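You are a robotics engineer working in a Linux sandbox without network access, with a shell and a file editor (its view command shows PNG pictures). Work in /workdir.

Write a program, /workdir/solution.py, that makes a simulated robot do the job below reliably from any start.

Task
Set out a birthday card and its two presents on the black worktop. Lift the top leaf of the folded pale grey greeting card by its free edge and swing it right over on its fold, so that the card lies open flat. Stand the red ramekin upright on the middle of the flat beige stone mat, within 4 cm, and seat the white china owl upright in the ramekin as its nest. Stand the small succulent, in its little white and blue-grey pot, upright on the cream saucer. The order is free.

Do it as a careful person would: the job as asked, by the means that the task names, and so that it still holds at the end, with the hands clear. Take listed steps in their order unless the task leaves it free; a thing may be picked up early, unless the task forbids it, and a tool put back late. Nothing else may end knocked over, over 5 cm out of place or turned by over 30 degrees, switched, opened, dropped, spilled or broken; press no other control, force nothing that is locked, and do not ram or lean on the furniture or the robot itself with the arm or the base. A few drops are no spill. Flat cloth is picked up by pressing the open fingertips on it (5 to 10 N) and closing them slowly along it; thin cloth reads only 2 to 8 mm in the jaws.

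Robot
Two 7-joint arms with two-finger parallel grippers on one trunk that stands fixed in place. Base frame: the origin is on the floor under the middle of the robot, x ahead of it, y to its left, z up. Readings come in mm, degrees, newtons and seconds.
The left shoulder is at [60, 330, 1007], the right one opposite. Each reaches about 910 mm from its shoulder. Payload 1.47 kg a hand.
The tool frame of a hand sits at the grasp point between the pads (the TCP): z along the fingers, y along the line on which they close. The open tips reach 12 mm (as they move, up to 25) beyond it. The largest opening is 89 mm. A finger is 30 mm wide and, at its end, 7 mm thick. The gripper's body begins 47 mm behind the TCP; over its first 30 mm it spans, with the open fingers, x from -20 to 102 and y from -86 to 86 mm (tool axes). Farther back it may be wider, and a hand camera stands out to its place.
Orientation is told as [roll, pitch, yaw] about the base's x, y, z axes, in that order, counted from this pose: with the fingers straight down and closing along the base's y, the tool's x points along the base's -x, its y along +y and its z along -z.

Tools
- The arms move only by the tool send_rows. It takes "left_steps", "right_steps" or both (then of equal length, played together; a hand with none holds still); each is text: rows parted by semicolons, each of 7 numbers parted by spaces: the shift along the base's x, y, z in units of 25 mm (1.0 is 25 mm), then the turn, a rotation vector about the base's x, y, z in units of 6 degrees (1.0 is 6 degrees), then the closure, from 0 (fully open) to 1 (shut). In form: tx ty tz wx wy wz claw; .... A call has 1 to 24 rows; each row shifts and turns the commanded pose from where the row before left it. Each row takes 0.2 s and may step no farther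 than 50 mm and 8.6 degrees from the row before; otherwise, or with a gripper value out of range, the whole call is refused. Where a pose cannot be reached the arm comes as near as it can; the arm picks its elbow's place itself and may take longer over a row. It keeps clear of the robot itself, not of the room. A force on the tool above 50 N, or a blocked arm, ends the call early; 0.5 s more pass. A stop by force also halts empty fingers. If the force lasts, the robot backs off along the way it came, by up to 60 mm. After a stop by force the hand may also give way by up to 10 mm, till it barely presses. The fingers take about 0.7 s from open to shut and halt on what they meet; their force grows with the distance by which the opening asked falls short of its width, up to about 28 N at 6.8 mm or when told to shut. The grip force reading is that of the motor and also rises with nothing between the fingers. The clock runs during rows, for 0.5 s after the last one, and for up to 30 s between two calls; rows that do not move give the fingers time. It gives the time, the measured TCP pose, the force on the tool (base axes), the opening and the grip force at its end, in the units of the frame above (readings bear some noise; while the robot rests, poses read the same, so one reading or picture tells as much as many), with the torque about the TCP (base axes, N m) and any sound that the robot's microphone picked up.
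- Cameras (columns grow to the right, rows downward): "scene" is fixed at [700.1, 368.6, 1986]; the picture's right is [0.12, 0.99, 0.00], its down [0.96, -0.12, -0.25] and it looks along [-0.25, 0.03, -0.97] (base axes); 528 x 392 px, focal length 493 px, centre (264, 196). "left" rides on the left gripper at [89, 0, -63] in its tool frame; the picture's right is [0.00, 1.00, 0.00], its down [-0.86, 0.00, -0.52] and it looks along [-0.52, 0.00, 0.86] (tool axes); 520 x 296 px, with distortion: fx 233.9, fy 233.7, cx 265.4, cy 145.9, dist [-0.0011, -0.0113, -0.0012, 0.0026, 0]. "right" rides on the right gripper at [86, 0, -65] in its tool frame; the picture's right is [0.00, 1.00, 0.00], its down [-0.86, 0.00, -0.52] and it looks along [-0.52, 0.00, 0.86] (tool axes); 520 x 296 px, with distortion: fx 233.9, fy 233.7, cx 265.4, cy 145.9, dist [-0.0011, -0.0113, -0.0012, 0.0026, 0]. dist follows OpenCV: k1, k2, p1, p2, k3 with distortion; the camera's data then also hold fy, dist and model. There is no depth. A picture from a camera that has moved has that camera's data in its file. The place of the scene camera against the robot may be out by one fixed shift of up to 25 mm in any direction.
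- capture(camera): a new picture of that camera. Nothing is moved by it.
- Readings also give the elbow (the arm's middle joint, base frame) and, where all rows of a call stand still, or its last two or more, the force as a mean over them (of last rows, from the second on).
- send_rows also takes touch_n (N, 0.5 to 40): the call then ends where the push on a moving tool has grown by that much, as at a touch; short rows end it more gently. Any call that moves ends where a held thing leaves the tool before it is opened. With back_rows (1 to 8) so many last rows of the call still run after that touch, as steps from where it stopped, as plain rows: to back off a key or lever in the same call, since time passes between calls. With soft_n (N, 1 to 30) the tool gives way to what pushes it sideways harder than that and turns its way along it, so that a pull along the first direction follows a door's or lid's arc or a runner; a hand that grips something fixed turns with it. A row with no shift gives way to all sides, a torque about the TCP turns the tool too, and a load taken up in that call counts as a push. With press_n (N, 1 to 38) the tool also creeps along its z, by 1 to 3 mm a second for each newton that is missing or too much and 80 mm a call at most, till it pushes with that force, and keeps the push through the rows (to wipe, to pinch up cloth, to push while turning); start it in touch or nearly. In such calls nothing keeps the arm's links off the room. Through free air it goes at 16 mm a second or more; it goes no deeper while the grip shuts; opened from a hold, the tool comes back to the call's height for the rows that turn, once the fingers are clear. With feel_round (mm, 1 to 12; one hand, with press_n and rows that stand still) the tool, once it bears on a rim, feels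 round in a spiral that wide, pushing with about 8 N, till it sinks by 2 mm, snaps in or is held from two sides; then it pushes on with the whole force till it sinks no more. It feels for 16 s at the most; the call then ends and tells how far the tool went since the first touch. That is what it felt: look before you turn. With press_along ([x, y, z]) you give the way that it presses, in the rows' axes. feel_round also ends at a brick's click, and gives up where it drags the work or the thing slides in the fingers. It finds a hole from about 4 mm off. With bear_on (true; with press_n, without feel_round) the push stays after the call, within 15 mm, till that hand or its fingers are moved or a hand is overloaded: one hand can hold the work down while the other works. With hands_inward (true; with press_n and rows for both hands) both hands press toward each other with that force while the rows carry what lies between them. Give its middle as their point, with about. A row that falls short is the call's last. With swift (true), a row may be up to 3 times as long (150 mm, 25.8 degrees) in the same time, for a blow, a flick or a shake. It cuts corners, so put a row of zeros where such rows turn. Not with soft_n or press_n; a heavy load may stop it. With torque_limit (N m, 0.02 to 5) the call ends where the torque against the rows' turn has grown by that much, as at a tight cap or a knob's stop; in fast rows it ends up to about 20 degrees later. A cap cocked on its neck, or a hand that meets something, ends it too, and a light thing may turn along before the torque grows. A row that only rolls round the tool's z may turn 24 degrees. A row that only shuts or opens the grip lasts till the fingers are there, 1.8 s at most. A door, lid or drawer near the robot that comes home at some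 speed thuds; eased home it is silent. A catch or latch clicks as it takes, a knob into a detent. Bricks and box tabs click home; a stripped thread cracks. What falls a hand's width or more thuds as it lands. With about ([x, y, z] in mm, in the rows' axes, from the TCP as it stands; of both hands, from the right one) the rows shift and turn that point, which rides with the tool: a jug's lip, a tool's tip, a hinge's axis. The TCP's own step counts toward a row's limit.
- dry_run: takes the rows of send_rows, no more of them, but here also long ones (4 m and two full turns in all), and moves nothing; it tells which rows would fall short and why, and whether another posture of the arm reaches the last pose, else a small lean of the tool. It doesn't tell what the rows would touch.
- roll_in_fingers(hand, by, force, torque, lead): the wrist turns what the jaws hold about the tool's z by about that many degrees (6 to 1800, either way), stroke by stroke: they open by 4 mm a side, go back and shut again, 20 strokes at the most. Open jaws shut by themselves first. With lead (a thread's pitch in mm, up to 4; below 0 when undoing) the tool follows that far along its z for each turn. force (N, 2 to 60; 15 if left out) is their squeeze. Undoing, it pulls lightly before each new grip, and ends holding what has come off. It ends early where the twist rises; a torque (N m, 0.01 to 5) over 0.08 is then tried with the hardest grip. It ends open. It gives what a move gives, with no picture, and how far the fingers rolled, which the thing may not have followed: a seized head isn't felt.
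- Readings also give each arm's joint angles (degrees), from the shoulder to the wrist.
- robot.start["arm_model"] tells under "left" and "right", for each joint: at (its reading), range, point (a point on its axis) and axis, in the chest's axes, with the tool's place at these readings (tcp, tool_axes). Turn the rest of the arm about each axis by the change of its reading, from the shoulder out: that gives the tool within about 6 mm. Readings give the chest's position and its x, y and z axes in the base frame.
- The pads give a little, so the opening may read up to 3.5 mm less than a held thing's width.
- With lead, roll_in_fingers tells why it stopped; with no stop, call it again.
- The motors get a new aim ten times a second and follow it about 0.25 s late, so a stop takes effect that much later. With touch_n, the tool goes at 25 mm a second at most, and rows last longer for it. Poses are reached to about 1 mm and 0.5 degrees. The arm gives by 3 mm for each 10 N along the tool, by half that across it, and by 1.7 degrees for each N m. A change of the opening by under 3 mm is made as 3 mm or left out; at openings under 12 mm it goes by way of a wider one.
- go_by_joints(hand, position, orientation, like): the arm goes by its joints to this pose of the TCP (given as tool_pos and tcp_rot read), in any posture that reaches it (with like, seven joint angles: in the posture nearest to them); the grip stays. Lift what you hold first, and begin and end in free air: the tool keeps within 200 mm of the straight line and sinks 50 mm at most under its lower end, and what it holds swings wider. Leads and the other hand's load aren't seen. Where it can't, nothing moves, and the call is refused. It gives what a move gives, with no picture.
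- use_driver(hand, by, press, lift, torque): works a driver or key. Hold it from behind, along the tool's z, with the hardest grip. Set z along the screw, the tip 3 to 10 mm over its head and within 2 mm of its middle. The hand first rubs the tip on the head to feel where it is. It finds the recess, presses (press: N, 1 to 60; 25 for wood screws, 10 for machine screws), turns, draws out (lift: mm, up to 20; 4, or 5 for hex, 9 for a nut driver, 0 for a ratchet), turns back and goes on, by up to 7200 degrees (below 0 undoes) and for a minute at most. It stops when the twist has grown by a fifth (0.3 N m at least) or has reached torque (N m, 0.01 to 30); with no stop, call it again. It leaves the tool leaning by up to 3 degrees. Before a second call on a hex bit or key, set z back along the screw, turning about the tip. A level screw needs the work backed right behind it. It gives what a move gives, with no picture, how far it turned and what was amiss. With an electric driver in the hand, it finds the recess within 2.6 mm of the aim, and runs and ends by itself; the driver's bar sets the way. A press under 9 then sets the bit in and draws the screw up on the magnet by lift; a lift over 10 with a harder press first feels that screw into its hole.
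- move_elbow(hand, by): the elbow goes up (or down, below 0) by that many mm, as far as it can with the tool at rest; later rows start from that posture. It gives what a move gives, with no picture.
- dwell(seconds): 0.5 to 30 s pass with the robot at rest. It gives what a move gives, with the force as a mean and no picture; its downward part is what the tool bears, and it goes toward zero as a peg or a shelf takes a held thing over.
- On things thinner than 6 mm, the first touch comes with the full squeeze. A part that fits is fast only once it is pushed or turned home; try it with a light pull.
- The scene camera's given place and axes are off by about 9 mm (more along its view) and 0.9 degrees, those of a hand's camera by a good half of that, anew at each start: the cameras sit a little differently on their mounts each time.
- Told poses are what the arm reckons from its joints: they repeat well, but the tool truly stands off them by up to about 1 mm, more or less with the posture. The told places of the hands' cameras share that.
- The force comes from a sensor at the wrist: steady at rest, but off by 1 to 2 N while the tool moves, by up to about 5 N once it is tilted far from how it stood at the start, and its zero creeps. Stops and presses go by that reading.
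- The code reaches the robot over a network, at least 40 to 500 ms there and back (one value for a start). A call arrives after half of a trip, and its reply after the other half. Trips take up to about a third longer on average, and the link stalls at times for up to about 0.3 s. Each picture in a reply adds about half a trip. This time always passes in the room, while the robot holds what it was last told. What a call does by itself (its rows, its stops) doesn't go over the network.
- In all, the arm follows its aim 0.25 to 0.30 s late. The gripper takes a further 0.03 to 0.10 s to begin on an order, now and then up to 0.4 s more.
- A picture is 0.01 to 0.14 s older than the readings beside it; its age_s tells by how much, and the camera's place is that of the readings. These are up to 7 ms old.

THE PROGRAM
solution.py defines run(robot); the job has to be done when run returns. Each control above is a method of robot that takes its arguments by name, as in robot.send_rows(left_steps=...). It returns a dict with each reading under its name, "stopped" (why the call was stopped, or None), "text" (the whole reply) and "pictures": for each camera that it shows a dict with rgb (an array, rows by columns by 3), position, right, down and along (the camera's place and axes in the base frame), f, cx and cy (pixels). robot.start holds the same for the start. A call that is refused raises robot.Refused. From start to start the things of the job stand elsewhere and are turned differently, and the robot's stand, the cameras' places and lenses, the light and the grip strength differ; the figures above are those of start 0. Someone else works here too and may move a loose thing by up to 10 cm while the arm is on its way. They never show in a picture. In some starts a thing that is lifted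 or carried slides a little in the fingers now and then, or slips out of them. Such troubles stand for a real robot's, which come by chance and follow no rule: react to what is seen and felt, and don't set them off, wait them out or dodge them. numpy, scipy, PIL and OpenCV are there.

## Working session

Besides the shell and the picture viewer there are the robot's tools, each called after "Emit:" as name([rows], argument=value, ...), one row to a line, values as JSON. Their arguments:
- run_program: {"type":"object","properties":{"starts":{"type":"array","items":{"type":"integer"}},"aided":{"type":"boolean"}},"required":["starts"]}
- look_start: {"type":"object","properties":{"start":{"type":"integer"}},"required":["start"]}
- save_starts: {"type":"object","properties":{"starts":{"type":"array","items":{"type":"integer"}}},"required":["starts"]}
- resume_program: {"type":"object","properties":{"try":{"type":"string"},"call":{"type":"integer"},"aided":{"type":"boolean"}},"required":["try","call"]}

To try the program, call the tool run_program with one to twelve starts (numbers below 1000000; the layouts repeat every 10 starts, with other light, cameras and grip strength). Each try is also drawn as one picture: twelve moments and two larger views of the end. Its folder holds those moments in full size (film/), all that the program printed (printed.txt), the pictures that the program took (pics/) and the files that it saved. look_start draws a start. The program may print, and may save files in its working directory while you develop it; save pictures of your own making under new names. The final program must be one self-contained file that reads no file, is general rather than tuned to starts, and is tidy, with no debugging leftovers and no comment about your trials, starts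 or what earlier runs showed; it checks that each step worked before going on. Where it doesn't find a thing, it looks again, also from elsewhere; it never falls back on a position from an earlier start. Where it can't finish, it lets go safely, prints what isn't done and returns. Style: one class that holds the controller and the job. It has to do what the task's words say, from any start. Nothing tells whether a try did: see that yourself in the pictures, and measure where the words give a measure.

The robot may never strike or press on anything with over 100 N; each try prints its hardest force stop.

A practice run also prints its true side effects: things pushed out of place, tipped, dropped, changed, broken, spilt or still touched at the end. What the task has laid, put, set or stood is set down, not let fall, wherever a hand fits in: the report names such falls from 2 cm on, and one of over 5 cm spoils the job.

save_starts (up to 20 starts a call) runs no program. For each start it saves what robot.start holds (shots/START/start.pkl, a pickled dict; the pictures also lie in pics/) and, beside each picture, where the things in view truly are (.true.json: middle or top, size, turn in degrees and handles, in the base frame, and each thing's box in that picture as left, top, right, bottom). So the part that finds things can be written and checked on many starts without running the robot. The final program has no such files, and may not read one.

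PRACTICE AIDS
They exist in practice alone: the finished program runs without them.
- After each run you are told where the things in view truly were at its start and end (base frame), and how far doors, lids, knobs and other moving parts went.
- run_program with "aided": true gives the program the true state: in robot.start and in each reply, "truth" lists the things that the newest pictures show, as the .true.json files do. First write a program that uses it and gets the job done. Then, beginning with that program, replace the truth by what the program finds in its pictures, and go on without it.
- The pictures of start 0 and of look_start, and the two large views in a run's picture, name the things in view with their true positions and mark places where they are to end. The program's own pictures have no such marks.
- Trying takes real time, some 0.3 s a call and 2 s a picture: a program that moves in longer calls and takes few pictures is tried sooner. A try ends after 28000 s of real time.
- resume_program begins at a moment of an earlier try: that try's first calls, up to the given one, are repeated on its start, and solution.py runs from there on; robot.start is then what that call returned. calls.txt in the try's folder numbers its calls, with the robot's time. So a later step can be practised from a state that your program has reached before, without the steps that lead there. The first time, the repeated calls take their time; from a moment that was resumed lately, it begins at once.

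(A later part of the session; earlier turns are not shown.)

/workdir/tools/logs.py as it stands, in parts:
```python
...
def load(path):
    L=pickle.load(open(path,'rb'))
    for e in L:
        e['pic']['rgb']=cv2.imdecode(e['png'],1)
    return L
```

Emit:
run_program(starts=[200,201,202,203,204,205,206,207,208,209], aided=false)

```text
start 200: the program ran to its end; ended at 296 s after 166 calls; force stops 0; side effects: none; picture: runs/030_start200/film.png
truly, at the start (base frame, mm): greeting card back leaf middle [400.0, 195.0, 951.0], turned to 31.9 degrees (shut 0.0, open 180.0); ramekin middle [405.0, 435.0, 933.0], turned 44.0 degrees; stone plant mat middle [540.0, 748.0, 914.0], turned 1.0 degrees; white china owl middle [672.0, 416.0, 958.0], turned -82.0 degrees; ramekin top [405.0, 435.0, 918.0], turned 44.0 degrees; small succulent middle [560.0, 390.0, 956.0], turned -124.0 degrees; saucer top [682.0, 184.0, 916.0], turned 166.0 degrees; greeting card middle [400.0, 207.0, 910.0], turned 0.0 degrees; front left hob knob middle [360.0, -205.0, 862.0], turned to 0.0 degrees (shut 0.0, open -270.0)
truly, at the end (base frame, mm): greeting card back leaf middle [394.0, 56.0, 910.0], turned to 180.0 degrees (shut 0.0, open 180.0); ramekin middle [539.0, 748.0, 941.0], turned 55.0 degrees; stone plant mat middle [540.0, 748.0, 914.0], turned 1.0 degrees; white china owl middle [537.0, 748.0, 974.0], turned -54.0 degrees; ramekin top [539.0, 748.0, 926.0], turned 55.0 degrees; small succulent middle [682.0, 185.0, 963.0], turned -144.0 degrees; greeting card middle [401.0, 204.0, 910.0], turned -3.0 degrees; scone middle [688.0, -318.0, 985.0]; scone middle [743.0, -383.0, 1064.0]; scone middle [729.0, -346.0, 1024.0]; rear right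 hob knob middle [360.0, -345.0, 862.0], turned to 0.0 degrees (shut 0.0, open -270.0); rear left hob knob middle [360.0, -275.0, 862.0], turned to 0.0 degrees (shut 0.0, open -270.0); front right hob knob middle [360.0, -415.0, 862.0], turned to 0.0 degrees (shut 0.0, open -270.0); scone middle [728.0, -386.0, 985.0]; front left hob knob middle [360.0, -205.0, 862.0], turned to 0.0 degrees (shut 0.0, open -270.0); scone middle [754.0, -424.0, 1024.0]
truly, parts that move: greeting card back leaf turns from 0 (shut) to 180 (open) degrees: 31.9 at the start, 31.8 to 180 on the way, 180 at the end; front left hob knob turns from 0 (shut) to -270 (open) degrees: 0 at the start, 0 to 0 on the way, 0 at the end; rear right hob knob turns from 0 (shut) to -270 (open) degrees: 0 at the start, 0 to 0 on the way, 0 at the end; rear left hob knob turns from 0 (shut) to -270 (open) degrees: 0 at the start, 0 to 0 on the way, 0 at the end; front right hob knob turns from 0 (shut) to -270 (open) degrees: 0 at the start, 0 to 0 on the way, 0 at the end; star lamp button slides from 0 (shut) to 4 (open) mm: -0 at the start, -0 to -0 on the way, -0 at the end; left unit top drawer slides from 0 (shut) to 420 (open) mm: 0 at the start, 0 to 0 on the way, 0 at the end; left unit middle drawer slides from 0 (shut) to 420 (open) mm: 0 at the start, 0 to 0 on the way, 0 at the end
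All done.

start 201: the program ran to its end; ended at 383 s after 226 calls; force stops 0; side effects: none; picture: runs/030_start201/film.png
truly, at the start (base frame, mm): greeting card back leaf middle [400.0, 145.0, 951.0], turned to 31.9 degrees (shut 0.0, open 180.0); ramekin middle [398.0, 358.0, 933.0], turned 103.0 degrees; stone plant mat middle [532.0, 660.0, 914.0], turned -159.0 degrees; white china owl middle [533.0, 457.0, 958.0], turned -88.0 degrees; ramekin top [398.0, 358.0, 918.0], turned 103.0 degrees; small succulent middle [544.0, 308.0, 956.0], turned -143.0 degrees; saucer top [617.0, -29.0, 916.0], turned 58.0 degrees; greeting card middle [400.0, 157.0, 910.0], turned 0.0 degrees; saucer middle [617.0, -29.0, 920.0], turned 58.0 degrees; front left hob knob middle [360.0, -255.0, 862.0], turned to 0.0 degrees (shut 0.0, open -270.0)
truly, at the end (base frame, mm): greeting card back leaf middle [406.0, 7.0, 910.0], turned to 180.0 degrees (shut 0.0, open 180.0); ramekin middle [532.0, 658.0, 941.0], turned 118.0 degrees; stone plant mat middle [532.0, 660.0, 914.0], turned -159.0 degrees; white china owl middle [531.0, 657.0, 974.0], turned -78.0 degrees; ramekin top [532.0, 658.0, 926.0], turned 118.0 degrees; small succulent middle [615.0, -27.0, 963.0], turned -173.0 degrees; saucer top [617.0, -29.0, 916.0], turned 58.0 degrees; scone middle [688.0, -368.0, 985.0]; greeting card middle [403.0, 155.0, 910.0], turned 1.0 degrees; scone middle [729.0, -396.0, 1024.0]; rear left hob knob middle [360.0, -325.0, 862.0], turned to 0.0 degrees (shut 0.0, open -270.0); scone middle [743.0, -433.0, 1064.0]; rear right hob knob middle [360.0, -395.0, 862.0], turned to 0.0 degrees (shut 0.0, open -270.0); front left hob knob middle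 [360.0, -255.0, 862.0], turned to 0.0 degrees (shut 0.0, open -270.0); front right hob knob middle [360.0, -465.0, 862.0], turned to 0.0 degrees (shut 0.0, open -270.0); scone middle [728.0, -436.0, 985.0]
truly, parts that move: greeting card back leaf turns from 0 (shut) to 180 (open) degrees: 31.9 at the start, 31.9 to 180 on the way, 180 at the end; front left hob knob turns from 0 (shut) to -270 (open) degrees: 0 at the start, 0 to 0 on the way, 0 at the end; rear left hob knob turns from 0 (shut) to -270 (open) degrees: 0 at the start, 0 to 0 on the way, 0 at the end; rear right hob knob turns from 0 (shut) to -270 (open) degrees: 0 at the start, 0 to 0 on the way, 0 at the end; front right hob knob turns from 0 (shut) to -270 (open) degrees: 0 at the start, 0 to 0 on the way, 0 at the end; left unit top drawer slides from 0 (shut) to 420 (open) mm: 0 at the start, 0 to 0 on the way, 0 at the end; left unit middle drawer slides from 0 (shut) to 420 (open) mm: 0 at the start, 0 to 0 on the way, 0 at the end
Trouble: the succulent slid in the fingers
Trouble: the succulent slid in the fingers
All done.

start 202: the program ran to its end; ended at 349 s after 191 calls; force stops 0; side effects: none; picture: runs/030_start202/film.png
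truly, at the start (base frame, mm): greeting card back leaf middle [400.0, 145.0, 951.0], turned to 31.9 degrees (shut 0.0, open 180.0); ramekin middle [476.0, 407.0, 933.0], turned -150.0 degrees; stone plant mat middle [552.0, 748.0, 914.0], turned 148.0 degrees; white china owl middle [613.0, 456.0, 958.0], turned -79.0 degrees; ramekin top [476.0, 407.0, 918.0], turned -150.0 degrees; small succulent middle [636.0, 343.0, 956.0], turned -138.0 degrees; saucer top [649.0, 63.0, 916.0], turned 18.0 degrees; greeting card middle [400.0, 157.0, 910.0], turned 0.0 degrees; front left hob knob middle [360.0, -255.0, 862.0], turned to 0.0 degrees (shut 0.0, open -270.0); saucer middle [649.0, 63.0, 920.0], turned 18.0 degrees
truly, at the end (base frame, mm): greeting card back leaf middle [405.0, 8.0, 910.0], turned to 180.0 degrees (shut 0.0, open 180.0); ramekin middle [551.0, 745.0, 941.0], turned -110.0 degrees; stone plant mat middle [552.0, 748.0, 914.0], turned 148.0 degrees; white china owl middle [551.0, 745.0, 974.0], turned -66.0 degrees; ramekin top [551.0, 745.0, 926.0], turned -110.0 degrees; small succulent middle [647.0, 66.0, 963.0], turned -164.0 degrees; scone middle [688.0, -368.0, 985.0]; greeting card middle [402.0, 156.0, 910.0], turned 1.0 degrees; scone middle [729.0, -396.0, 1024.0]; rear left hob knob middle [360.0, -325.0, 862.0], turned to 0.0 degrees (shut 0.0, open -270.0); scone middle [743.0, -433.0, 1064.0]; rear right hob knob middle [360.0, -395.0, 862.0], turned to 0.0 degrees (shut 0.0, open -270.0); front left hob knob middle [360.0, -255.0, 862.0], turned to 0.0 degrees (shut 0.0, open -270.0); front right hob knob middle [360.0, -465.0, 862.0], turned to 0.0 degrees (shut 0.0, open -270.0); scone middle [728.0, -436.0, 985.0]; grey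 butter dish cover middle [765.0, -258.0, 1010.0], turned -88.0 degrees
truly, parts that move: greeting card back leaf turns from 0 (shut) to 180 (open) degrees: 31.9 at the start, 31.9 to 180 on the way, 180 at the end; front left hob knob turns from 0 (shut) to -270 (open) degrees: 0 at the start, 0 to 0 on the way, 0 at the end; rear left hob knob turns from 0 (shut) to -270 (open) degrees: 0 at the start, 0 to 0 on the way, 0 at the end; rear right hob knob turns from 0 (shut) to -270 (open) degrees: 0 at the start, 0 to 0 on the way, 0 at the end; front right hob knob turns from 0 (shut) to -270 (open) degrees: 0 at the start, 0 to 0 on the way, 0 at the end; star lamp button slides from 0 (shut) to 4 (open) mm: -0 at the start, -0 to -0 on the way, -0 at the end; left unit top drawer slides from 0 (shut) to 420 (open) mm: 0 at the start, 0 to 0 on the way, 0 at the end; left unit middle drawer slides from 0 (shut) to 420 (open) mm: 0 at the start, 0 to 0 on the way, 0 at the end
Trouble: the ramekin is no longer where it was
All done.

start 203: the program ran to its end; ended at 428 s after 247 calls; force stops 0; side effects: none; picture: runs/030_start203/film.png
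truly, at the start (base frame, mm): greeting card back leaf middle [350.0, 145.0, 951.0], turned to 31.9 degrees (shut 0.0, open 180.0); ramekin middle [326.0, 316.0, 933.0], turned 58.0 degrees; stone plant mat middle [464.0, 651.0, 914.0], turned 103.0 degrees; white china owl middle [631.0, 456.0, 958.0], turned -5.0 degrees; ramekin top [326.0, 316.0, 918.0], turned 58.0 degrees; small succulent middle [522.0, 316.0, 956.0], turned -113.0 degrees; saucer top [627.0, -34.0, 916.0], turned -95.0 degrees; scone middle [638.0, -368.0, 985.0]; scone middle [679.0, -396.0, 1024.0]; rear left hob knob middle [310.0, -325.0, 862.0], turned to 0.0 degrees (shut 0.0, open -270.0); rear right hob knob middle [310.0, -395.0, 862.0], turned to 0.0 degrees (shut 0.0, open -270.0); front left hob knob middle [310.0, -255.0, 862.0], turned to 0.0 degrees (shut 0.0, open -270.0); scone middle [678.0, -436.0, 985.0]; front right hob knob middle [310.0, -465.0, 862.0], turned to 0.0 degrees (shut 0.0, open -270.0); grey butter dish cover middle [715.0, -258.0, 1010.0], turned -88.0 degrees; scone middle [718.0, -370.0, 985.0]
truly, at the end (base frame, mm): greeting card back leaf middle [357.0, 6.0, 910.0], turned to 180.0 degrees (shut 0.0, open 180.0); ramekin middle [462.0, 650.0, 941.0], turned 84.0 degrees; stone plant mat middle [464.0, 651.0, 914.0], turned 103.0 degrees; white china owl middle [462.0, 649.0, 974.0], turned 6.0 degrees; small succulent middle [627.0, -33.0, 963.0], turned -139.0 degrees; saucer top [627.0, -34.0, 916.0], turned -95.0 degrees; scone middle [638.0, -368.0, 985.0]; scone middle [679.0, -396.0, 1024.0]; scone middle [693.0, -433.0, 1064.0]; scone middle [678.0, -436.0, 985.0]; grey butter dish cover middle [715.0, -258.0, 1010.0], turned -88.0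 degrees; scone middle [704.0, -474.0, 1024.0]; greeting card middle [350.0, 154.0, 910.0], turned 3.0 degrees; scone middle [718.0, -370.0, 985.0]; rear left hob knob middle [310.0, -325.0, 862.0], turned to 0.0 degrees (shut 0.0, open -270.0); grey butter dish middle [715.0, -258.0, 974.0], turned -88.0 degrees
truly, parts that move: greeting card back leaf turns from 0 (shut) to 180 (open) degrees: 31.9 at the start, 31.9 to 180 on the way, 180 at the end; rear left hob knob turns from 0 (shut) to -270 (open) degrees: 0 at the start, 0 to 0 on the way, 0 at the end; rear right hob knob turns from 0 (shut) to -270 (open) degrees: 0 at the start, 0 to 0 on the way, 0 at the end; front left hob knob turns from 0 (shut) to -270 (open) degrees: 0 at the start, 0 to 0 on the way, 0 at the end; front right hob knob turns from 0 (shut) to -270 (open) degrees: 0 at the start, 0 to 0 on the way, 0 at the end; left unit top drawer slides from 0 (shut) to 420 (open) mm: 0 at the start, 0 to 0 on the way, 0 at the end; star lamp button slides from 0 (shut) to 4 (open) mm: -0 at the start, -0 to -0 on the way, -0 at the end
Trouble: the succulent slid in the fingers
Trouble: the succulent slid in the fingers
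Trouble: the succulent slid in the fingers
All done.

start 204: the program ran to its end; ended at 413 s after 220 calls; force stops 0; side effects: none; picture: runs/030_start204/film.png
truly, at the start (base frame, mm): greeting card back leaf middle [400.0, 195.0, 951.0], turned to 31.9 degrees (shut 0.0, open 180.0); ramekin middle [454.0, 468.0, 933.0], turned 129.0 degrees; stone plant mat middle [570.0, 798.0, 914.0], turned 15.0 degrees; white china owl middle [644.0, 514.0, 958.0], turned 93.0 degrees; ramekin top [454.0, 468.0, 918.0], turned 129.0 degrees; small succulent middle [537.0, 212.0, 956.0], turned -53.0 degrees; saucer top [525.0, 13.0, 916.0], turned -11.0 degrees; greeting card middle [400.0, 207.0, 910.0], turned 0.0 degrees; saucer middle [525.0, 13.0, 920.0], turned -11.0 degrees; front left hob knob middle [360.0, -205.0, 862.0], turned to 0.0 degrees (shut 0.0, open -270.0)
truly, at the end (base frame, mm): greeting card back leaf middle [391.0, 59.0, 910.0], turned to 180.0 degrees (shut 0.0, open 180.0); ramekin middle [570.0, 797.0, 941.0], turned 161.0 degrees; stone plant mat middle [570.0, 798.0, 914.0], turned 15.0 degrees; white china owl middle [568.0, 797.0, 974.0], turned 101.0 degrees; small succulent middle [525.0, 11.0, 963.0], turned -73.0 degrees; saucer top [525.0, 13.0, 916.0], turned -11.0 degrees; greeting card middle [391.0, 207.0, 910.0], turned 0.0 degrees; scone middle [688.0, -318.0, 985.0]; scone middle [743.0, -383.0, 1064.0]; scone middle [729.0, -346.0, 1024.0]; rear right hob knob middle [360.0, -345.0, 862.0], turned to 0.0 degrees (shut 0.0, open -270.0); rear left hob knob middle [360.0, -275.0, 862.0], turned to 0.0 degrees (shut 0.0, open -270.0); front right hob knob middle [360.0, -415.0, 862.0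], turned to 0.0 degrees (shut 0.0, open -270.0); scone middle [728.0, -386.0, 985.0]; front left hob knob middle [360.0, -205.0, 862.0], turned to 0.0 degrees (shut 0.0, open -270.0); scone middle [754.0, -424.0, 1024.0]
truly, parts that move: greeting card back leaf turns from 0 (shut) to 180 (open) degrees: 31.9 at the start, 31.9 to 180 on the way, 180 at the end; front left hob knob turns from 0 (shut) to -270 (open) degrees: 0 at the start, 0 to 0 on the way, 0 at the end; rear right hob knob turns from 0 (shut) to -270 (open) degrees: 0 at the start, 0 to 0 on the way, 0 at the end; rear left hob knob turns from 0 (shut) to -270 (open) degrees: 0 at the start, 0 to 0 on the way, 0 at the end; front right hob knob turns from 0 (shut) to -270 (open) degrees: 0 at the start, 0 to 0 on the way, 0 at the end; top left oven knob turns from 0 (shut) to 270 (open) degrees: 0 at the start, 0 to 0 on the way, 0 at the end; left unit top drawer slides from 0 (shut) to 420 (open) mm: 0 at the start, 0 to 0 on the way, 0 at the end; left unit middle drawer slides from 0 (shut) to 420 (open) mm: 0 at the start, 0 to 0 on the way, 0 at the end
Trouble: the fingers touched something on their way round the ramekin
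Trouble: the owl slid in the fingers
All done.

start 205: the program ran to its end; ended at 315 s after 168 calls; force stops 0; side effects: none; picture: runs/030_start205/film.png
truly, at the start (base frame, mm): greeting card back leaf middle [400.0, 245.0, 951.0], turned to 31.9 degrees (shut 0.0, open 180.0); ramekin middle [426.0, 489.0, 933.0], turned -63.0 degrees; stone plant mat middle [341.0, 723.0, 914.0], turned 77.0 degrees; white china owl middle [616.0, 523.0, 958.0], turned -104.0 degrees; ramekin top [426.0, 489.0, 918.0], turned -63.0 degrees; small succulent middle [669.0, 416.0, 956.0], turned -179.0 degrees; saucer top [657.0, 211.0, 916.0], turned -172.0 degrees; greeting card middle [400.0, 257.0, 910.0], turned 0.0 degrees; front left hob knob middle [360.0, -155.0, 862.0], turned to 0.0 degrees (shut 0.0, open -270.0); rear left hob knob middle [360.0, -225.0, 862.0], turned to 0.0 degrees (shut 0.0, open -270.0); rear right hob knob middle [360.0, -295.0, 862.0], turned to 0.0 degrees (shut 0.0, open -270.0); saucer middle [657.0, 211.0, 920.0], turned -172.0 degrees
truly, at the end (base frame, mm): greeting card back leaf middle [404.0, 110.0, 910.0], turned to 180.0 degrees (shut 0.0, open 180.0); ramekin middle [341.0, 723.0, 941.0], turned -62.0 degrees; stone plant mat middle [341.0, 723.0, 914.0], turned 77.0 degrees; white china owl middle [341.0, 725.0, 974.0], turned -98.0 degrees; small succulent middle [657.0, 213.0, 963.0], turned 159.0 degrees; greeting card middle [405.0, 258.0, 910.0], turned 0.0 degrees; scone middle [743.0, -333.0, 1064.0]; scone middle [688.0, -268.0, 985.0]; scone middle [729.0, -296.0, 1024.0]; rear right hob knob middle [360.0, -295.0, 862.0], turned to 0.0 degrees (shut 0.0, open -270.0); front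 right hob knob middle [360.0, -365.0, 862.0], turned to 0.0 degrees (shut 0.0, open -270.0); scone middle [728.0, -336.0, 985.0]; rear left hob knob middle [360.0, -225.0, 862.0], turned to 0.0 degrees (shut 0.0, open -270.0); scone middle [754.0, -374.0, 1024.0]; top left oven knob middle [360.0, -455.0, 862.0], turned to 0.0 degrees (shut 0.0, open 270.0); saucer middle [657.0, 211.0, 920.0], turned -172.0 degrees
truly, parts that move: greeting card back leaf turns from 0 (shut) to 180 (open) degrees: 31.9 at the start, 31.9 to 180 on the way, 180 at the end; front left hob knob turns from 0 (shut) to -270 (open) degrees: 0 at the start, 0 to 0 on the way, 0 at the end; rear left hob knob turns from 0 (shut) to -270 (open) degrees: 0 at the start, 0 to 0 on the way, 0 at the end; rear right hob knob turns from 0 (shut) to -270 (open) degrees: 0 at the start, 0 to 0 on the way, 0 at the end; front right hob knob turns from 0 (shut) to -270 (open) degrees: 0 at the start, 0 to 0 on the way, 0 at the end; top left oven knob turns from 0 (shut) to 270 (open) degrees: 0 at the start, 0 to 0 on the way, 0 at the end; left unit top drawer slides from 0 (shut) to 420 (open) mm: 0 at the start, 0 to 0 on the way, 0 at the end; left unit middle drawer slides from 0 (shut) to 420 (open) mm: 0 at the start, 0 to 0 on the way, 0 at the end
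All done.

start 206: the program ran to its end; ended at 286 s after 160 calls; force stops 0; side effects: none; picture: runs/030_start206/film.png
truly, at the start (base frame, mm): greeting card back leaf middle [450.0, 195.0, 951.0], turned to 31.9 degrees (shut 0.0, open 180.0); ramekin middle [433.0, 464.0, 933.0], turned -164.0 degrees; stone plant mat middle [342.0, 651.0, 914.0], turned -159.0 degrees; white china owl middle [558.0, 452.0, 958.0], turned 159.0 degrees; ramekin top [433.0, 464.0, 918.0], turned -164.0 degrees; small succulent middle [704.0, 395.0, 956.0], turned 90.0 degrees; saucer top [661.0, 237.0, 916.0], turned 34.0 degrees; greeting card middle [450.0, 207.0, 910.0], turned 0.0 degrees; front left hob knob middle [410.0, -205.0, 862.0], turned to 0.0 degrees (shut 0.0, open -270.0); saucer middle [661.0, 237.0, 920.0], turned 34.0 degrees
truly, at the end (base frame, mm): greeting card back leaf middle [455.0, 57.0, 910.0], turned to 180.0 degrees (shut 0.0, open 180.0); ramekin middle [342.0, 650.0, 941.0], turned -159.0 degrees; stone plant mat middle [342.0, 651.0, 914.0], turned -159.0 degrees; white china owl middle [346.0, 643.0, 974.0], turned 169.0 degrees; small succulent middle [661.0, 239.0, 963.0], turned 75.0 degrees; greeting card middle [448.0, 205.0, 910.0], turned 3.0 degrees; rear right hob knob middle [410.0, -345.0, 862.0], turned to 0.0 degrees (shut 0.0, open -270.0); rear left hob knob middle [410.0, -275.0, 862.0], turned to 0.0 degrees (shut 0.0, open -270.0); front right hob knob middle [410.0, -415.0, 862.0], turned to 0.0 degrees (shut 0.0, open -270.0); front left hob knob middle [410.0, -205.0, 862.0], turned to 0.0 degrees (shut 0.0, open -270.0); scone middle [738.0, -318.0, 985.0]; saucer middle [661.0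, 237.0, 920.0], turned 34.0 degrees; top left oven knob middle [410.0, -505.0, 862.0], turned to 0.0 degrees (shut 0.0, open 270.0); scone middle [793.0, -383.0, 1064.0]; scone middle [779.0, -346.0, 1024.0]; scone middle [778.0, -386.0, 985.0]
truly, parts that move: greeting card back leaf turns from 0 (shut) to 180 (open) degrees: 31.9 at the start, 31.7 to 180 on the way, 180 at the end; front left hob knob turns from 0 (shut) to -270 (open) degrees: 0 at the start, 0 to 0 on the way, 0 at the end; rear right hob knob turns from 0 (shut) to -270 (open) degrees: 0 at the start, 0 to 0 on the way, 0 at the end; rear left hob knob turns from 0 (shut) to -270 (open) degrees: 0 at the start, 0 to 0 on the way, 0 at the end; front right hob knob turns from 0 (shut) to -270 (open) degrees: 0 at the start, 0 to 0 on the way, 0 at the end; top left oven knob turns from 0 (shut) to 270 (open) degrees: 0 at the start, 0 to 0 on the way, 0 at the end; left unit top drawer slides from 0 (shut) to 420 (open) mm: 0 at the start, 0 to 0 on the way, 0 at the end; star lamp button slides from 0 (shut) to 4 (open) mm: -0 at the start, -0 to -0 on the way, -0 at the end
All done.

start 207: the program ran to its end; ended at 359 s after 172 calls; force stops 0; side effects: none; picture: runs/030_start207/film.png
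truly, at the start (base frame, mm): greeting card back leaf middle [450.0, 145.0, 951.0], turned to 31.9 degrees (shut 0.0, open 180.0); ramekin middle [474.0, 419.0, 933.0], turned -47.0 degrees; stone plant mat middle [479.0, 677.0, 914.0], turned -150.0 degrees; white china owl middle [633.0, 412.0, 958.0], turned -78.0 degrees; ramekin top [474.0, 419.0, 918.0], turned -47.0 degrees; small succulent middle [720.0, 246.0, 956.0], turned -108.0 degrees; saucer top [643.0, 27.0, 916.0], turned 62.0 degrees; greeting card middle [450.0, 157.0, 910.0], turned 0.0 degrees
truly, at the end (base frame, mm): greeting card back leaf middle [452.0, 8.0, 910.0], turned to 180.0 degrees (shut 0.0, open 180.0); ramekin middle [481.0, 677.0, 941.0], turned -33.0 degrees; stone plant mat middle [479.0, 677.0, 914.0], turned -150.0 degrees; white china owl middle [482.0, 672.0, 974.0], turned -63.0 degrees; ramekin top [481.0, 677.0, 926.0], turned -33.0 degrees; small succulent middle [644.0, 26.0, 963.0], turned -133.0 degrees; saucer top [643.0, 27.0, 916.0], turned 62.0 degrees; greeting card middle [451.0, 157.0, 910.0], turned 0.0 degrees; rear left hob knob middle [410.0, -325.0, 862.0], turned to 0.0 degrees (shut 0.0, open -270.0); rear right hob knob middle [410.0, -395.0, 862.0], turned to 0.0 degrees (shut 0.0, open -270.0); front left hob knob middle [410.0, -255.0, 862.0], turned to 0.0 degrees (shut 0.0, open -270.0); front right hob knob middle [410.0, -465.0, 862.0], turned to 0.0 degrees (shut 0.0, open -270.0); scone middle [738.0, -368.0, 985.0]; scone middle [779.0, -396.0, 1024.0]; scone middle [793.0, -433.0, 1064.0]; top left oven knob middle [410.0, -555.0, 862.0], turned to 0.0 degrees (shut 0.0, open 270.0)
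truly, parts that move: greeting card back leaf turns from 0 (shut) to 180 (open) degrees: 31.9 at the start, 31.9 to 180 on the way, 180 at the end; rear left hob knob turns from 0 (shut) to -270 (open) degrees: 0 at the start, 0 to 0 on the way, 0 at the end; rear right hob knob turns from 0 (shut) to -270 (open) degrees: 0 at the start, 0 to 0 on the way, 0 at the end; front left hob knob turns from 0 (shut) to -270 (open) degrees: 0 at the start, 0 to 0 on the way, 0 at the end; front right hob knob turns from 0 (shut) to -270 (open) degrees: 0 at the start, 0 to 0 on the way, 0 at the end; top left oven knob turns from 0 (shut) to 270 (open) degrees: 0 at the start, 0 to 0 on the way, 0 at the end; star lamp button slides from 0 (shut) to 4 (open) mm: -0 at the start, -0 to -0 on the way, -0 at the end; left unit top drawer slides from 0 (shut) to 420 (open) mm: 0 at the start, 0 to 0 on the way, 0 at the end
All done.

start 208: the program ran to its end; ended at 340 s after 187 calls; force stops 0; side effects: none; picture: runs/030_start208/film.png
truly, at the start (base frame, mm): greeting card back leaf middle [400.0, 195.0, 951.0], turned to 31.9 degrees (shut 0.0, open 180.0); ramekin middle [365.0, 375.0, 933.0], turned 75.0 degrees; stone plant mat middle [604.0, 716.0, 914.0], turned -110.0 degrees; white china owl middle [673.0, 504.0, 958.0], turned -85.0 degrees; ramekin top [365.0, 375.0, 918.0], turned 75.0 degrees; small succulent middle [568.0, 341.0, 956.0], turned 21.0 degrees; saucer top [675.0, 107.0, 916.0], turned 39.0 degrees; greeting card middle [400.0, 207.0, 910.0], turned 0.0 degrees; front left hob knob middle [360.0, -205.0, 862.0], turned to 0.0 degrees (shut 0.0, open -270.0)
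truly, at the end (base frame, mm): greeting card back leaf middle [405.0, 59.0, 910.0], turned to 180.0 degrees (shut 0.0, open 180.0); ramekin middle [602.0, 715.0, 941.0], turned 73.0 degrees; stone plant mat middle [604.0, 716.0, 914.0], turned -110.0 degrees; white china owl middle [603.0, 715.0, 974.0], turned -48.0 degrees; ramekin top [602.0, 715.0, 926.0], turned 73.0 degrees; small succulent middle [675.0, 106.0, 963.0], turned 0.0 degrees; greeting card middle [400.0, 207.0, 910.0], turned 2.0 degrees; scone middle [688.0, -318.0, 985.0]; scone middle [743.0, -383.0, 1064.0]; scone middle [729.0, -346.0, 1024.0]; rear right hob knob middle [360.0, -345.0, 862.0], turned to 0.0 degrees (shut 0.0, open -270.0); rear left hob knob middle [360.0, -275.0, 862.0], turned to 0.0 degrees (shut 0.0, open -270.0); front right hob knob middle [360.0, -415.0, 862.0], turned to 0.0 degrees (shut 0.0, open -270.0); scone middle [728.0, -386.0, 985.0]; front left hob knob middle [360.0, -205.0, 862.0], turned to 0.0 degrees (shut 0.0, open -270.0); scone middle [754.0, -424.0, 1024.0]
truly, parts that move: greeting card back leaf turns from 0 (shut) to 180 (open) degrees: 31.9 at the start, 31.9 to 180 on the way, 180 at the end; front left hob knob turns from 0 (shut) to -270 (open) degrees: 0 at the start, 0 to 0 on the way, 0 at the end; rear right hob knob turns from 0 (shut) to -270 (open) degrees: 0 at the start, 0 to 0 on the way, 0 at the end; rear left hob knob turns from 0 (shut) to -270 (open) degrees: 0 at the start, 0 to 0 on the way, 0 at the end; front right hob knob turns from 0 (shut) to -270 (open) degrees: 0 at the start, 0 to 0 on the way, 0 at the end; left unit top drawer slides from 0 (shut) to 420 (open) mm: 0 at the start, 0 to 0 on the way, 0 at the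 end; star lamp button slides from 0 (shut) to 4 (open) mm: -0 at the start, -0 to -0 on the way, -0 at the end; left unit middle drawer slides from 0 (shut) to 420 (open) mm: 0 at the start, 0 to 0 on the way, 0 at the end
Trouble: the owl is no longer where it was
All done.

start 209: the program ran to its end; ended at 347 s after 170 calls; force stops 0; side effects: none; picture: runs/030_start209/film.png
truly, at the start (base frame, mm): greeting card back leaf middle [400.0, 195.0, 951.0], turned to 31.9 degrees (shut 0.0, open 180.0); ramekin middle [355.0, 439.0, 933.0], turned -84.0 degrees; stone plant mat middle [294.0, 657.0, 914.0], turned -134.0 degrees; white china owl middle [613.0, 461.0, 958.0], turned 170.0 degrees; ramekin top [355.0, 439.0, 918.0], turned -84.0 degrees; small succulent middle [572.0, 194.0, 956.0], turned -89.0 degrees; saucer top [533.0, 12.0, 916.0], turned -98.0 degrees; greeting card middle [400.0, 207.0, 910.0], turned 0.0 degrees; saucer middle [533.0, 12.0, 920.0], turned -98.0 degrees; front left hob knob middle [360.0, -205.0, 862.0], turned to 0.0 degrees (shut 0.0, open -270.0); left unit top drawer middle [555.0, 242.0, 764.0], slid to 0.0 (shut 0.0, open 420.0); rear left hob knob middle [360.0, -275.0, 862.0], turned to 0.0 degrees (shut 0.0, open -270.0)
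truly, at the end (base frame, mm): greeting card back leaf middle [394.0, 56.0, 910.0], turned to 180.0 degrees (shut 0.0, open 180.0); ramekin middle [296.0, 655.0, 941.0], turned -81.0 degrees; stone plant mat middle [294.0, 657.0, 914.0], turned -134.0 degrees; white china owl middle [295.0, 655.0, 974.0], turned -178.0 degrees; small succulent middle [533.0, 11.0, 963.0], turned -108.0 degrees; saucer top [533.0, 12.0, 916.0], turned -98.0 degrees; greeting card middle [402.0, 204.0, 910.0], turned -3.0 degrees; scone middle [688.0, -318.0, 985.0]; scone middle [729.0, -346.0, 1024.0]; rear right hob knob middle [360.0, -345.0, 862.0], turned to 0.0 degrees (shut 0.0, open -270.0); rear left hob knob middle [360.0, -275.0, 862.0], turned to 0.0 degrees (shut 0.0, open -270.0); front right hob knob middle [360.0, -415.0, 862.0], turned to 0.0 degrees (shut 0.0, open -270.0); scone middle [728.0, -386.0, 985.0]; front left hob knob middle [360.0, -205.0, 862.0], turned to 0.0 degrees (shut 0.0, open -270.0); scone middle [754.0, -424.0, 1024.0]; scone middle [732.0, -465.0, 985.0]
truly, parts that move: greeting card back leaf turns from 0 (shut) to 180 (open) degrees: 31.9 at the start, 31.9 to 180 on the way, 180 at the end; front left hob knob turns from 0 (shut) to -270 (open) degrees: 0 at the start, 0 to 0 on the way, 0 at the end; left unit top drawer slides from 0 (shut) to 420 (open) mm: 0 at the start, 0 to 0 on the way, 0 at the end; rear left hob knob turns from 0 (shut) to -270 (open) degrees: 0 at the start, 0 to 0 on the way, 0 at the end; rear right hob knob turns from 0 (shut) to -270 (open) degrees: 0 at the start, 0 to 0 on the way, 0 at the end; front right hob knob turns from 0 (shut) to -270 (open) degrees: 0 at the start, 0 to 0 on the way, 0 at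 the end; top left oven knob turns from 0 (shut) to 270 (open) degrees: 0 at the start, 0 to 0 on the way, 0 at the end
All done.
```

View /workdir/runs/030_start204/film.png

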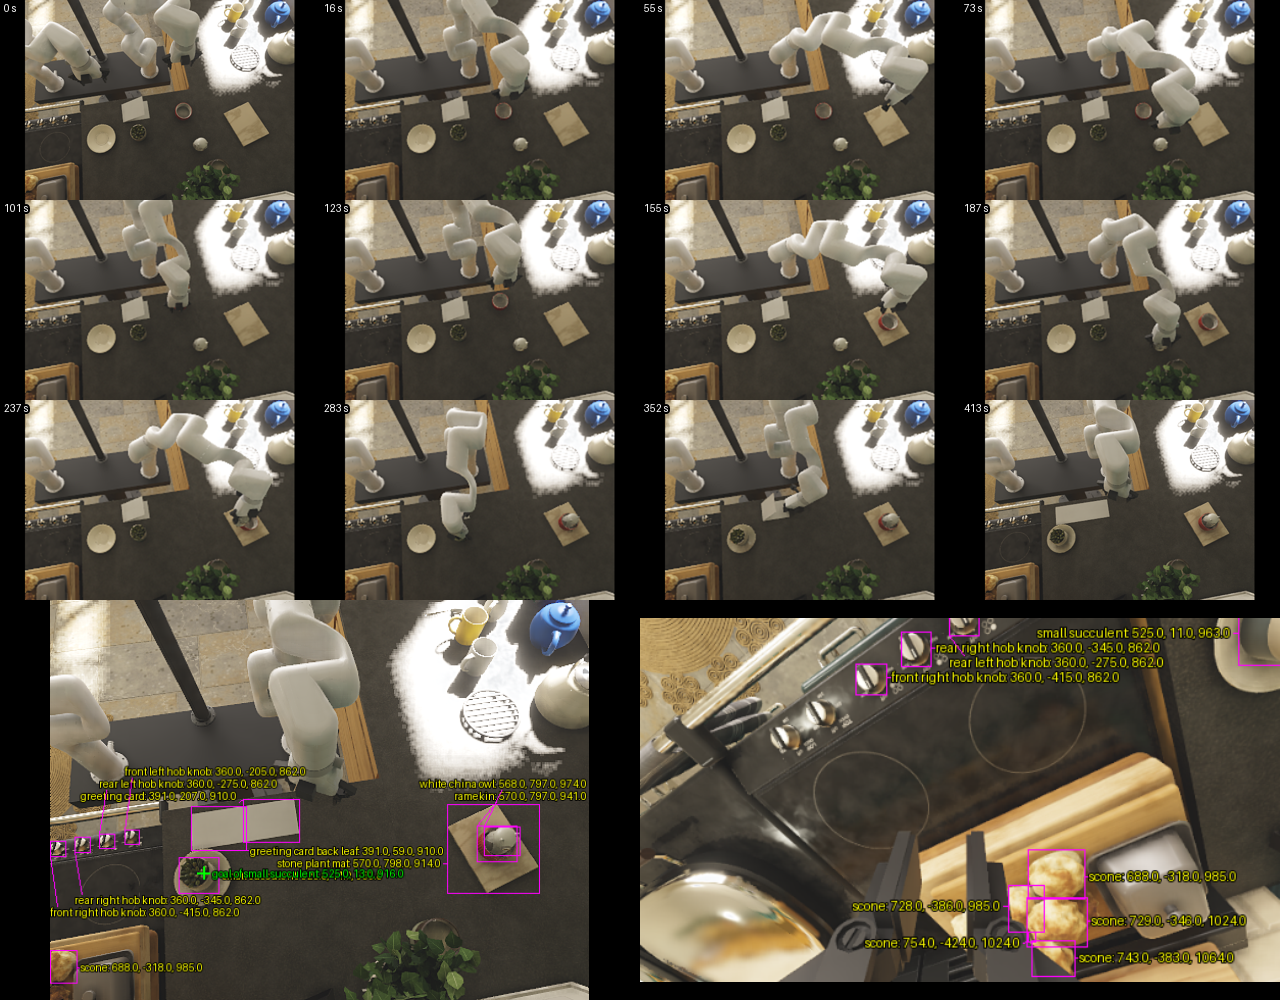

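View /workdir/runs/030_start203/film.png

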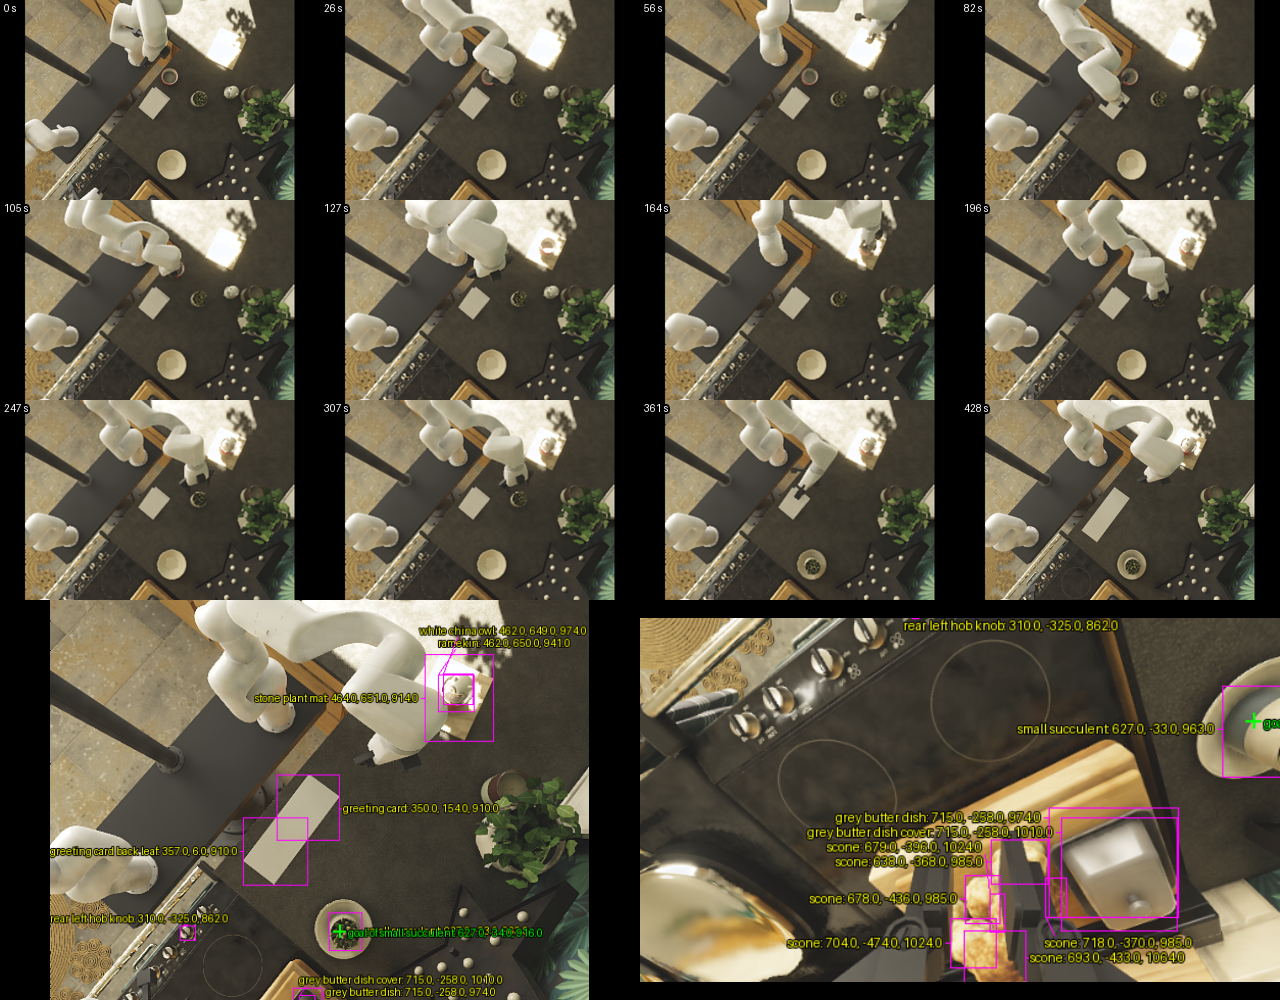

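```bash
cd /workdir; ls runs/030_start204 runs/030_start204/film; cat runs/030_start204/printed.txt; head -60 runs/030_start204/calls.txt | cut -c1-170
```

```text
runs/030_start204:
calls.txt
film
film.png
pics
printed.txt
solution.py

runs/030_start204/film:
00_0s.png
01_16s.png
02_55s.png
03_73s.png
04_101s.png
05_123s.png
06_155s.png
07_187s.png
08_237s.png
09_283s.png
10_352s.png
11_413s.png
Trouble: the fingers touched something on their way round the ramekin
Trouble: the owl slid in the fingers
All done.
1 2.0 s go_by_joints
2 4.1 s go_by_joints
3 5.8 s send_rows
4 6.0 s capture
5 8.3 s send_rows
6 8.6 s capture
7 10.8 s send_rows
8 11.1 s capture
9 15.9 s send_rows
10 16.2 s capture
11 18.1 s send_rows
12 18.4 s capture
13 21.5 s send_rows
14 21.8 s capture
15 24.8 s send_rows
16 25.1 s capture
17 29.8 s send_rows
18 30.2 s capture
19 33.3 s send_rows
20 33.6 s capture
21 35.7 s send_rows
22 35.9 s capture
23 38.8 s send_rows
24 39.1 s capture
25 54.8 s send_rows
26 55.1 s capture
27 62.6 s send_rows
28 62.9 s capture
29 67.5 s send_rows
30 67.7 s capture
31 72.9 s send_rows
32 73.2 s capture
33 82.1 s send_rows
34 82.4 s capture
35 84.4 s send_rows
36 84.7 s capture
37 90.2 s send_rows
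38 90.5 s capture
39 93.4 s send_rows
40 93.7 s capture
41 96.2 s send_rows
42 96.5 s capture
43 101.4 s send_rows
44 102.4 s go_by_joints
45 104.5 s send_rows
46 106.2 s go_by_joints
47 107.8 s send_rows
48 108.1 s capture
49 111.0 s send_rows
50 111.2 s capture
51 113.5 s send_rows
52 113.8 s capture
53 118.8 s send_rows
54 119.0 s capture
55 122.8 s send_rows
56 123.0 s capture
57 126.0 s send_rows
58 126.3 s capture
59 131.8 s send_rows
60 132.1 s capture
```

```bash
cd /workdir; sed -n 95,200p runs/030_start203/calls.txt | awk '{printf "%s %s %s | ", $1,$2,$4} END {print ""}'; ls runs/030_start203/pics | grep png | tr '\n' ' ' | cut -c1-2500; cat runs/030_start203/pics/$(ls runs/030_start203/pics | grep json | sed -n 60p) | head -c 900
```

```text
95 181.8 send_rows | 96 181.9 capture | 97 184.0 send_rows | 98 186.0 go_by_joints | 99 188.0 send_rows | 100 188.2 capture | 101 190.4 send_rows | 102 190.6 capture | 103 196.1 send_rows | 104 196.2 capture | 105 198.2 send_rows | 106 199.3 send_rows | 107 199.5 capture | 108 199.8 capture | 109 201.3 send_rows | 110 202.4 send_rows | 111 204.3 send_rows | 112 205.2 go_by_joints | 113 207.1 go_by_joints | 114 208.7 send_rows | 115 208.9 capture | 116 211.5 send_rows | 117 211.7 capture | 118 213.6 send_rows | 119 213.7 capture | 120 220.4 send_rows | 121 220.6 capture | 122 222.1 send_rows | 123 223.8 go_by_joints | 124 225.9 send_rows | 125 226.1 capture | 126 228.3 send_rows | 127 228.5 capture | 128 234.1 send_rows | 129 234.2 capture | 130 236.5 send_rows | 131 238.5 send_rows | 132 238.7 capture | 133 239.1 capture | 134 242.6 send_rows | 135 243.9 send_rows | 136 246.0 send_rows | 137 246.9 go_by_joints | 138 248.8 go_by_joints | 139 250.4 send_rows | 140 250.5 capture | 141 252.4 send_rows | 142 252.5 capture | 143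 254.4 send_rows | 144 254.6 capture | 145 260.2 send_rows | 146 260.4 capture | 147 261.8 send_rows | 148 264.3 go_by_joints | 149 265.6 send_rows | 150 265.7 capture | 151 267.7 send_rows | 152 267.9 capture | 153 274.1 send_rows | 154 274.2 capture | 155 276.4 send_rows | 156 277.4 send_rows | 157 277.6 capture | 158 277.9 capture | 159 279.4 send_rows | 160 280.5 send_rows | 161 282.4 send_rows | 162 283.3 go_by_joints | 163 285.3 go_by_joints | 164 286.8 send_rows | 165 287.0 capture | 166 289.6 send_rows | 167 289.8 capture | 168 291.6 send_rows | 169 291.7 capture | 170 298.7 send_rows | 171 298.8 capture | 172 300.9 send_rows | 173 302.7 go_by_joints | 174 304.1 send_rows | 175 304.3 capture | 176 307.1 send_rows | 177 307.2 capture | 178 312.8 send_rows | 179 312.9 capture | 180 314.9 send_rows | 181 316.0 send_rows | 182 316.2 capture | 183 318.4 send_rows | 184 318.6 capture | 185 320.8 send_rows | 186 320.9 capture | 187 323.1 send_rows | 188 323.3 capture | 189 326.1 send_rows | 190 326.3 capture | 191 327.8 send_rows | 192 328.0 capture | 193 331.1 send_rows | 194 332.2 send_rows | 195 334.3 send_rows | 196 335.9 send_rows | 197 336.0 capture | 198 339.8 send_rows | 199 340.0 capture | 200 341.8 send_rows | 
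000_left.png 000_right.png 000_scene.png 005_left.png 007_left.png 010_left.png 013_left.png 015_left.png 018_left.png 020_left.png 023_left.png 025_left.png 028_left.png 030_left.png 033_left.png 036_left.png 039_left.png 042_left.png 045_left.png 047_left.png 050_left.png 052_left.png 055_left.png 058_left.png 061_left.png 064_left.png 066_left.png 069_left.png 071_left.png 077_left.png 080_left.png 082_left.png 084_left.png 087_left.png 089_left.png 091_left.png 094_left.png 097_left.png 099_left.png 102_left.png 104_left.png 110_left.png 112_left.png 115_left.png 117_left.png 119_left.png 124_left.png 126_left.png 129_left.png 132_left.png 133_left.png 141_left.png 143_left.png 145_left.png 148_left.png 152_left.png 154_left.png 157_left.png 160_left.png 161_left.png 169_left.png 171_left.png 173_left.png 176_left.png 180_left.png 182_left.png 185_left.png 188_left.png 189_left.png 196_left.png 199_left.png 201_left.png 203_left.png 207_left.png 210_left.png 212_left.png 215_left.png 217_left.png 219_left.png 221_left.png 224_left.png 226_left.png 231_left.png 233_left.png 236_left.png 238_left.png 240_left.png 242_left.png 245_left.png 248_left.png 254_left.png 256_left.png 259_left.png 262_left.png 275_left.png 277_left.png 279_left.png 281_left.png 283_left.png 
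{"position": [429.5, 361.4, 1000.8], "right": [0.4579, 0.889, 0.0027], "down": [0.4303, -0.2242, 0.8744], "along": [0.7779, -0.3992, -0.4853], "f": 233.9, "cx": 265.4, "cy": 145.9, "fy": 233.7, "dist": [-0.0011, -0.0113, -0.0012, 0.0026, 0], "model": "radial", "age_s": 0.046}
```

```bash
cd /workdir; python3 - <<'E'
import cv2, numpy as np, json
d='runs/030_start203/pics/'
rows=[[129,132,133],[157,160,161],[185,188,189],[212,215,217]]
im=[]
for r in rows:
    line=[]
    for n in r:
        a=cv2.imread(d+f'{n:03d}_left.png'); j=json.load(open(d+f'{n:03d}_left.json'))
        a=a[:, 60:460].copy()
        cv2.putText(a,f"{n} {j['position']}",(4,14),0,0.45,(0,255,255),1)
        line.append(a)
    im.append(np.hstack(line))
cv2.imwrite('view/s203.png',np.vstack(im))
E
```

```text
(no output)
```

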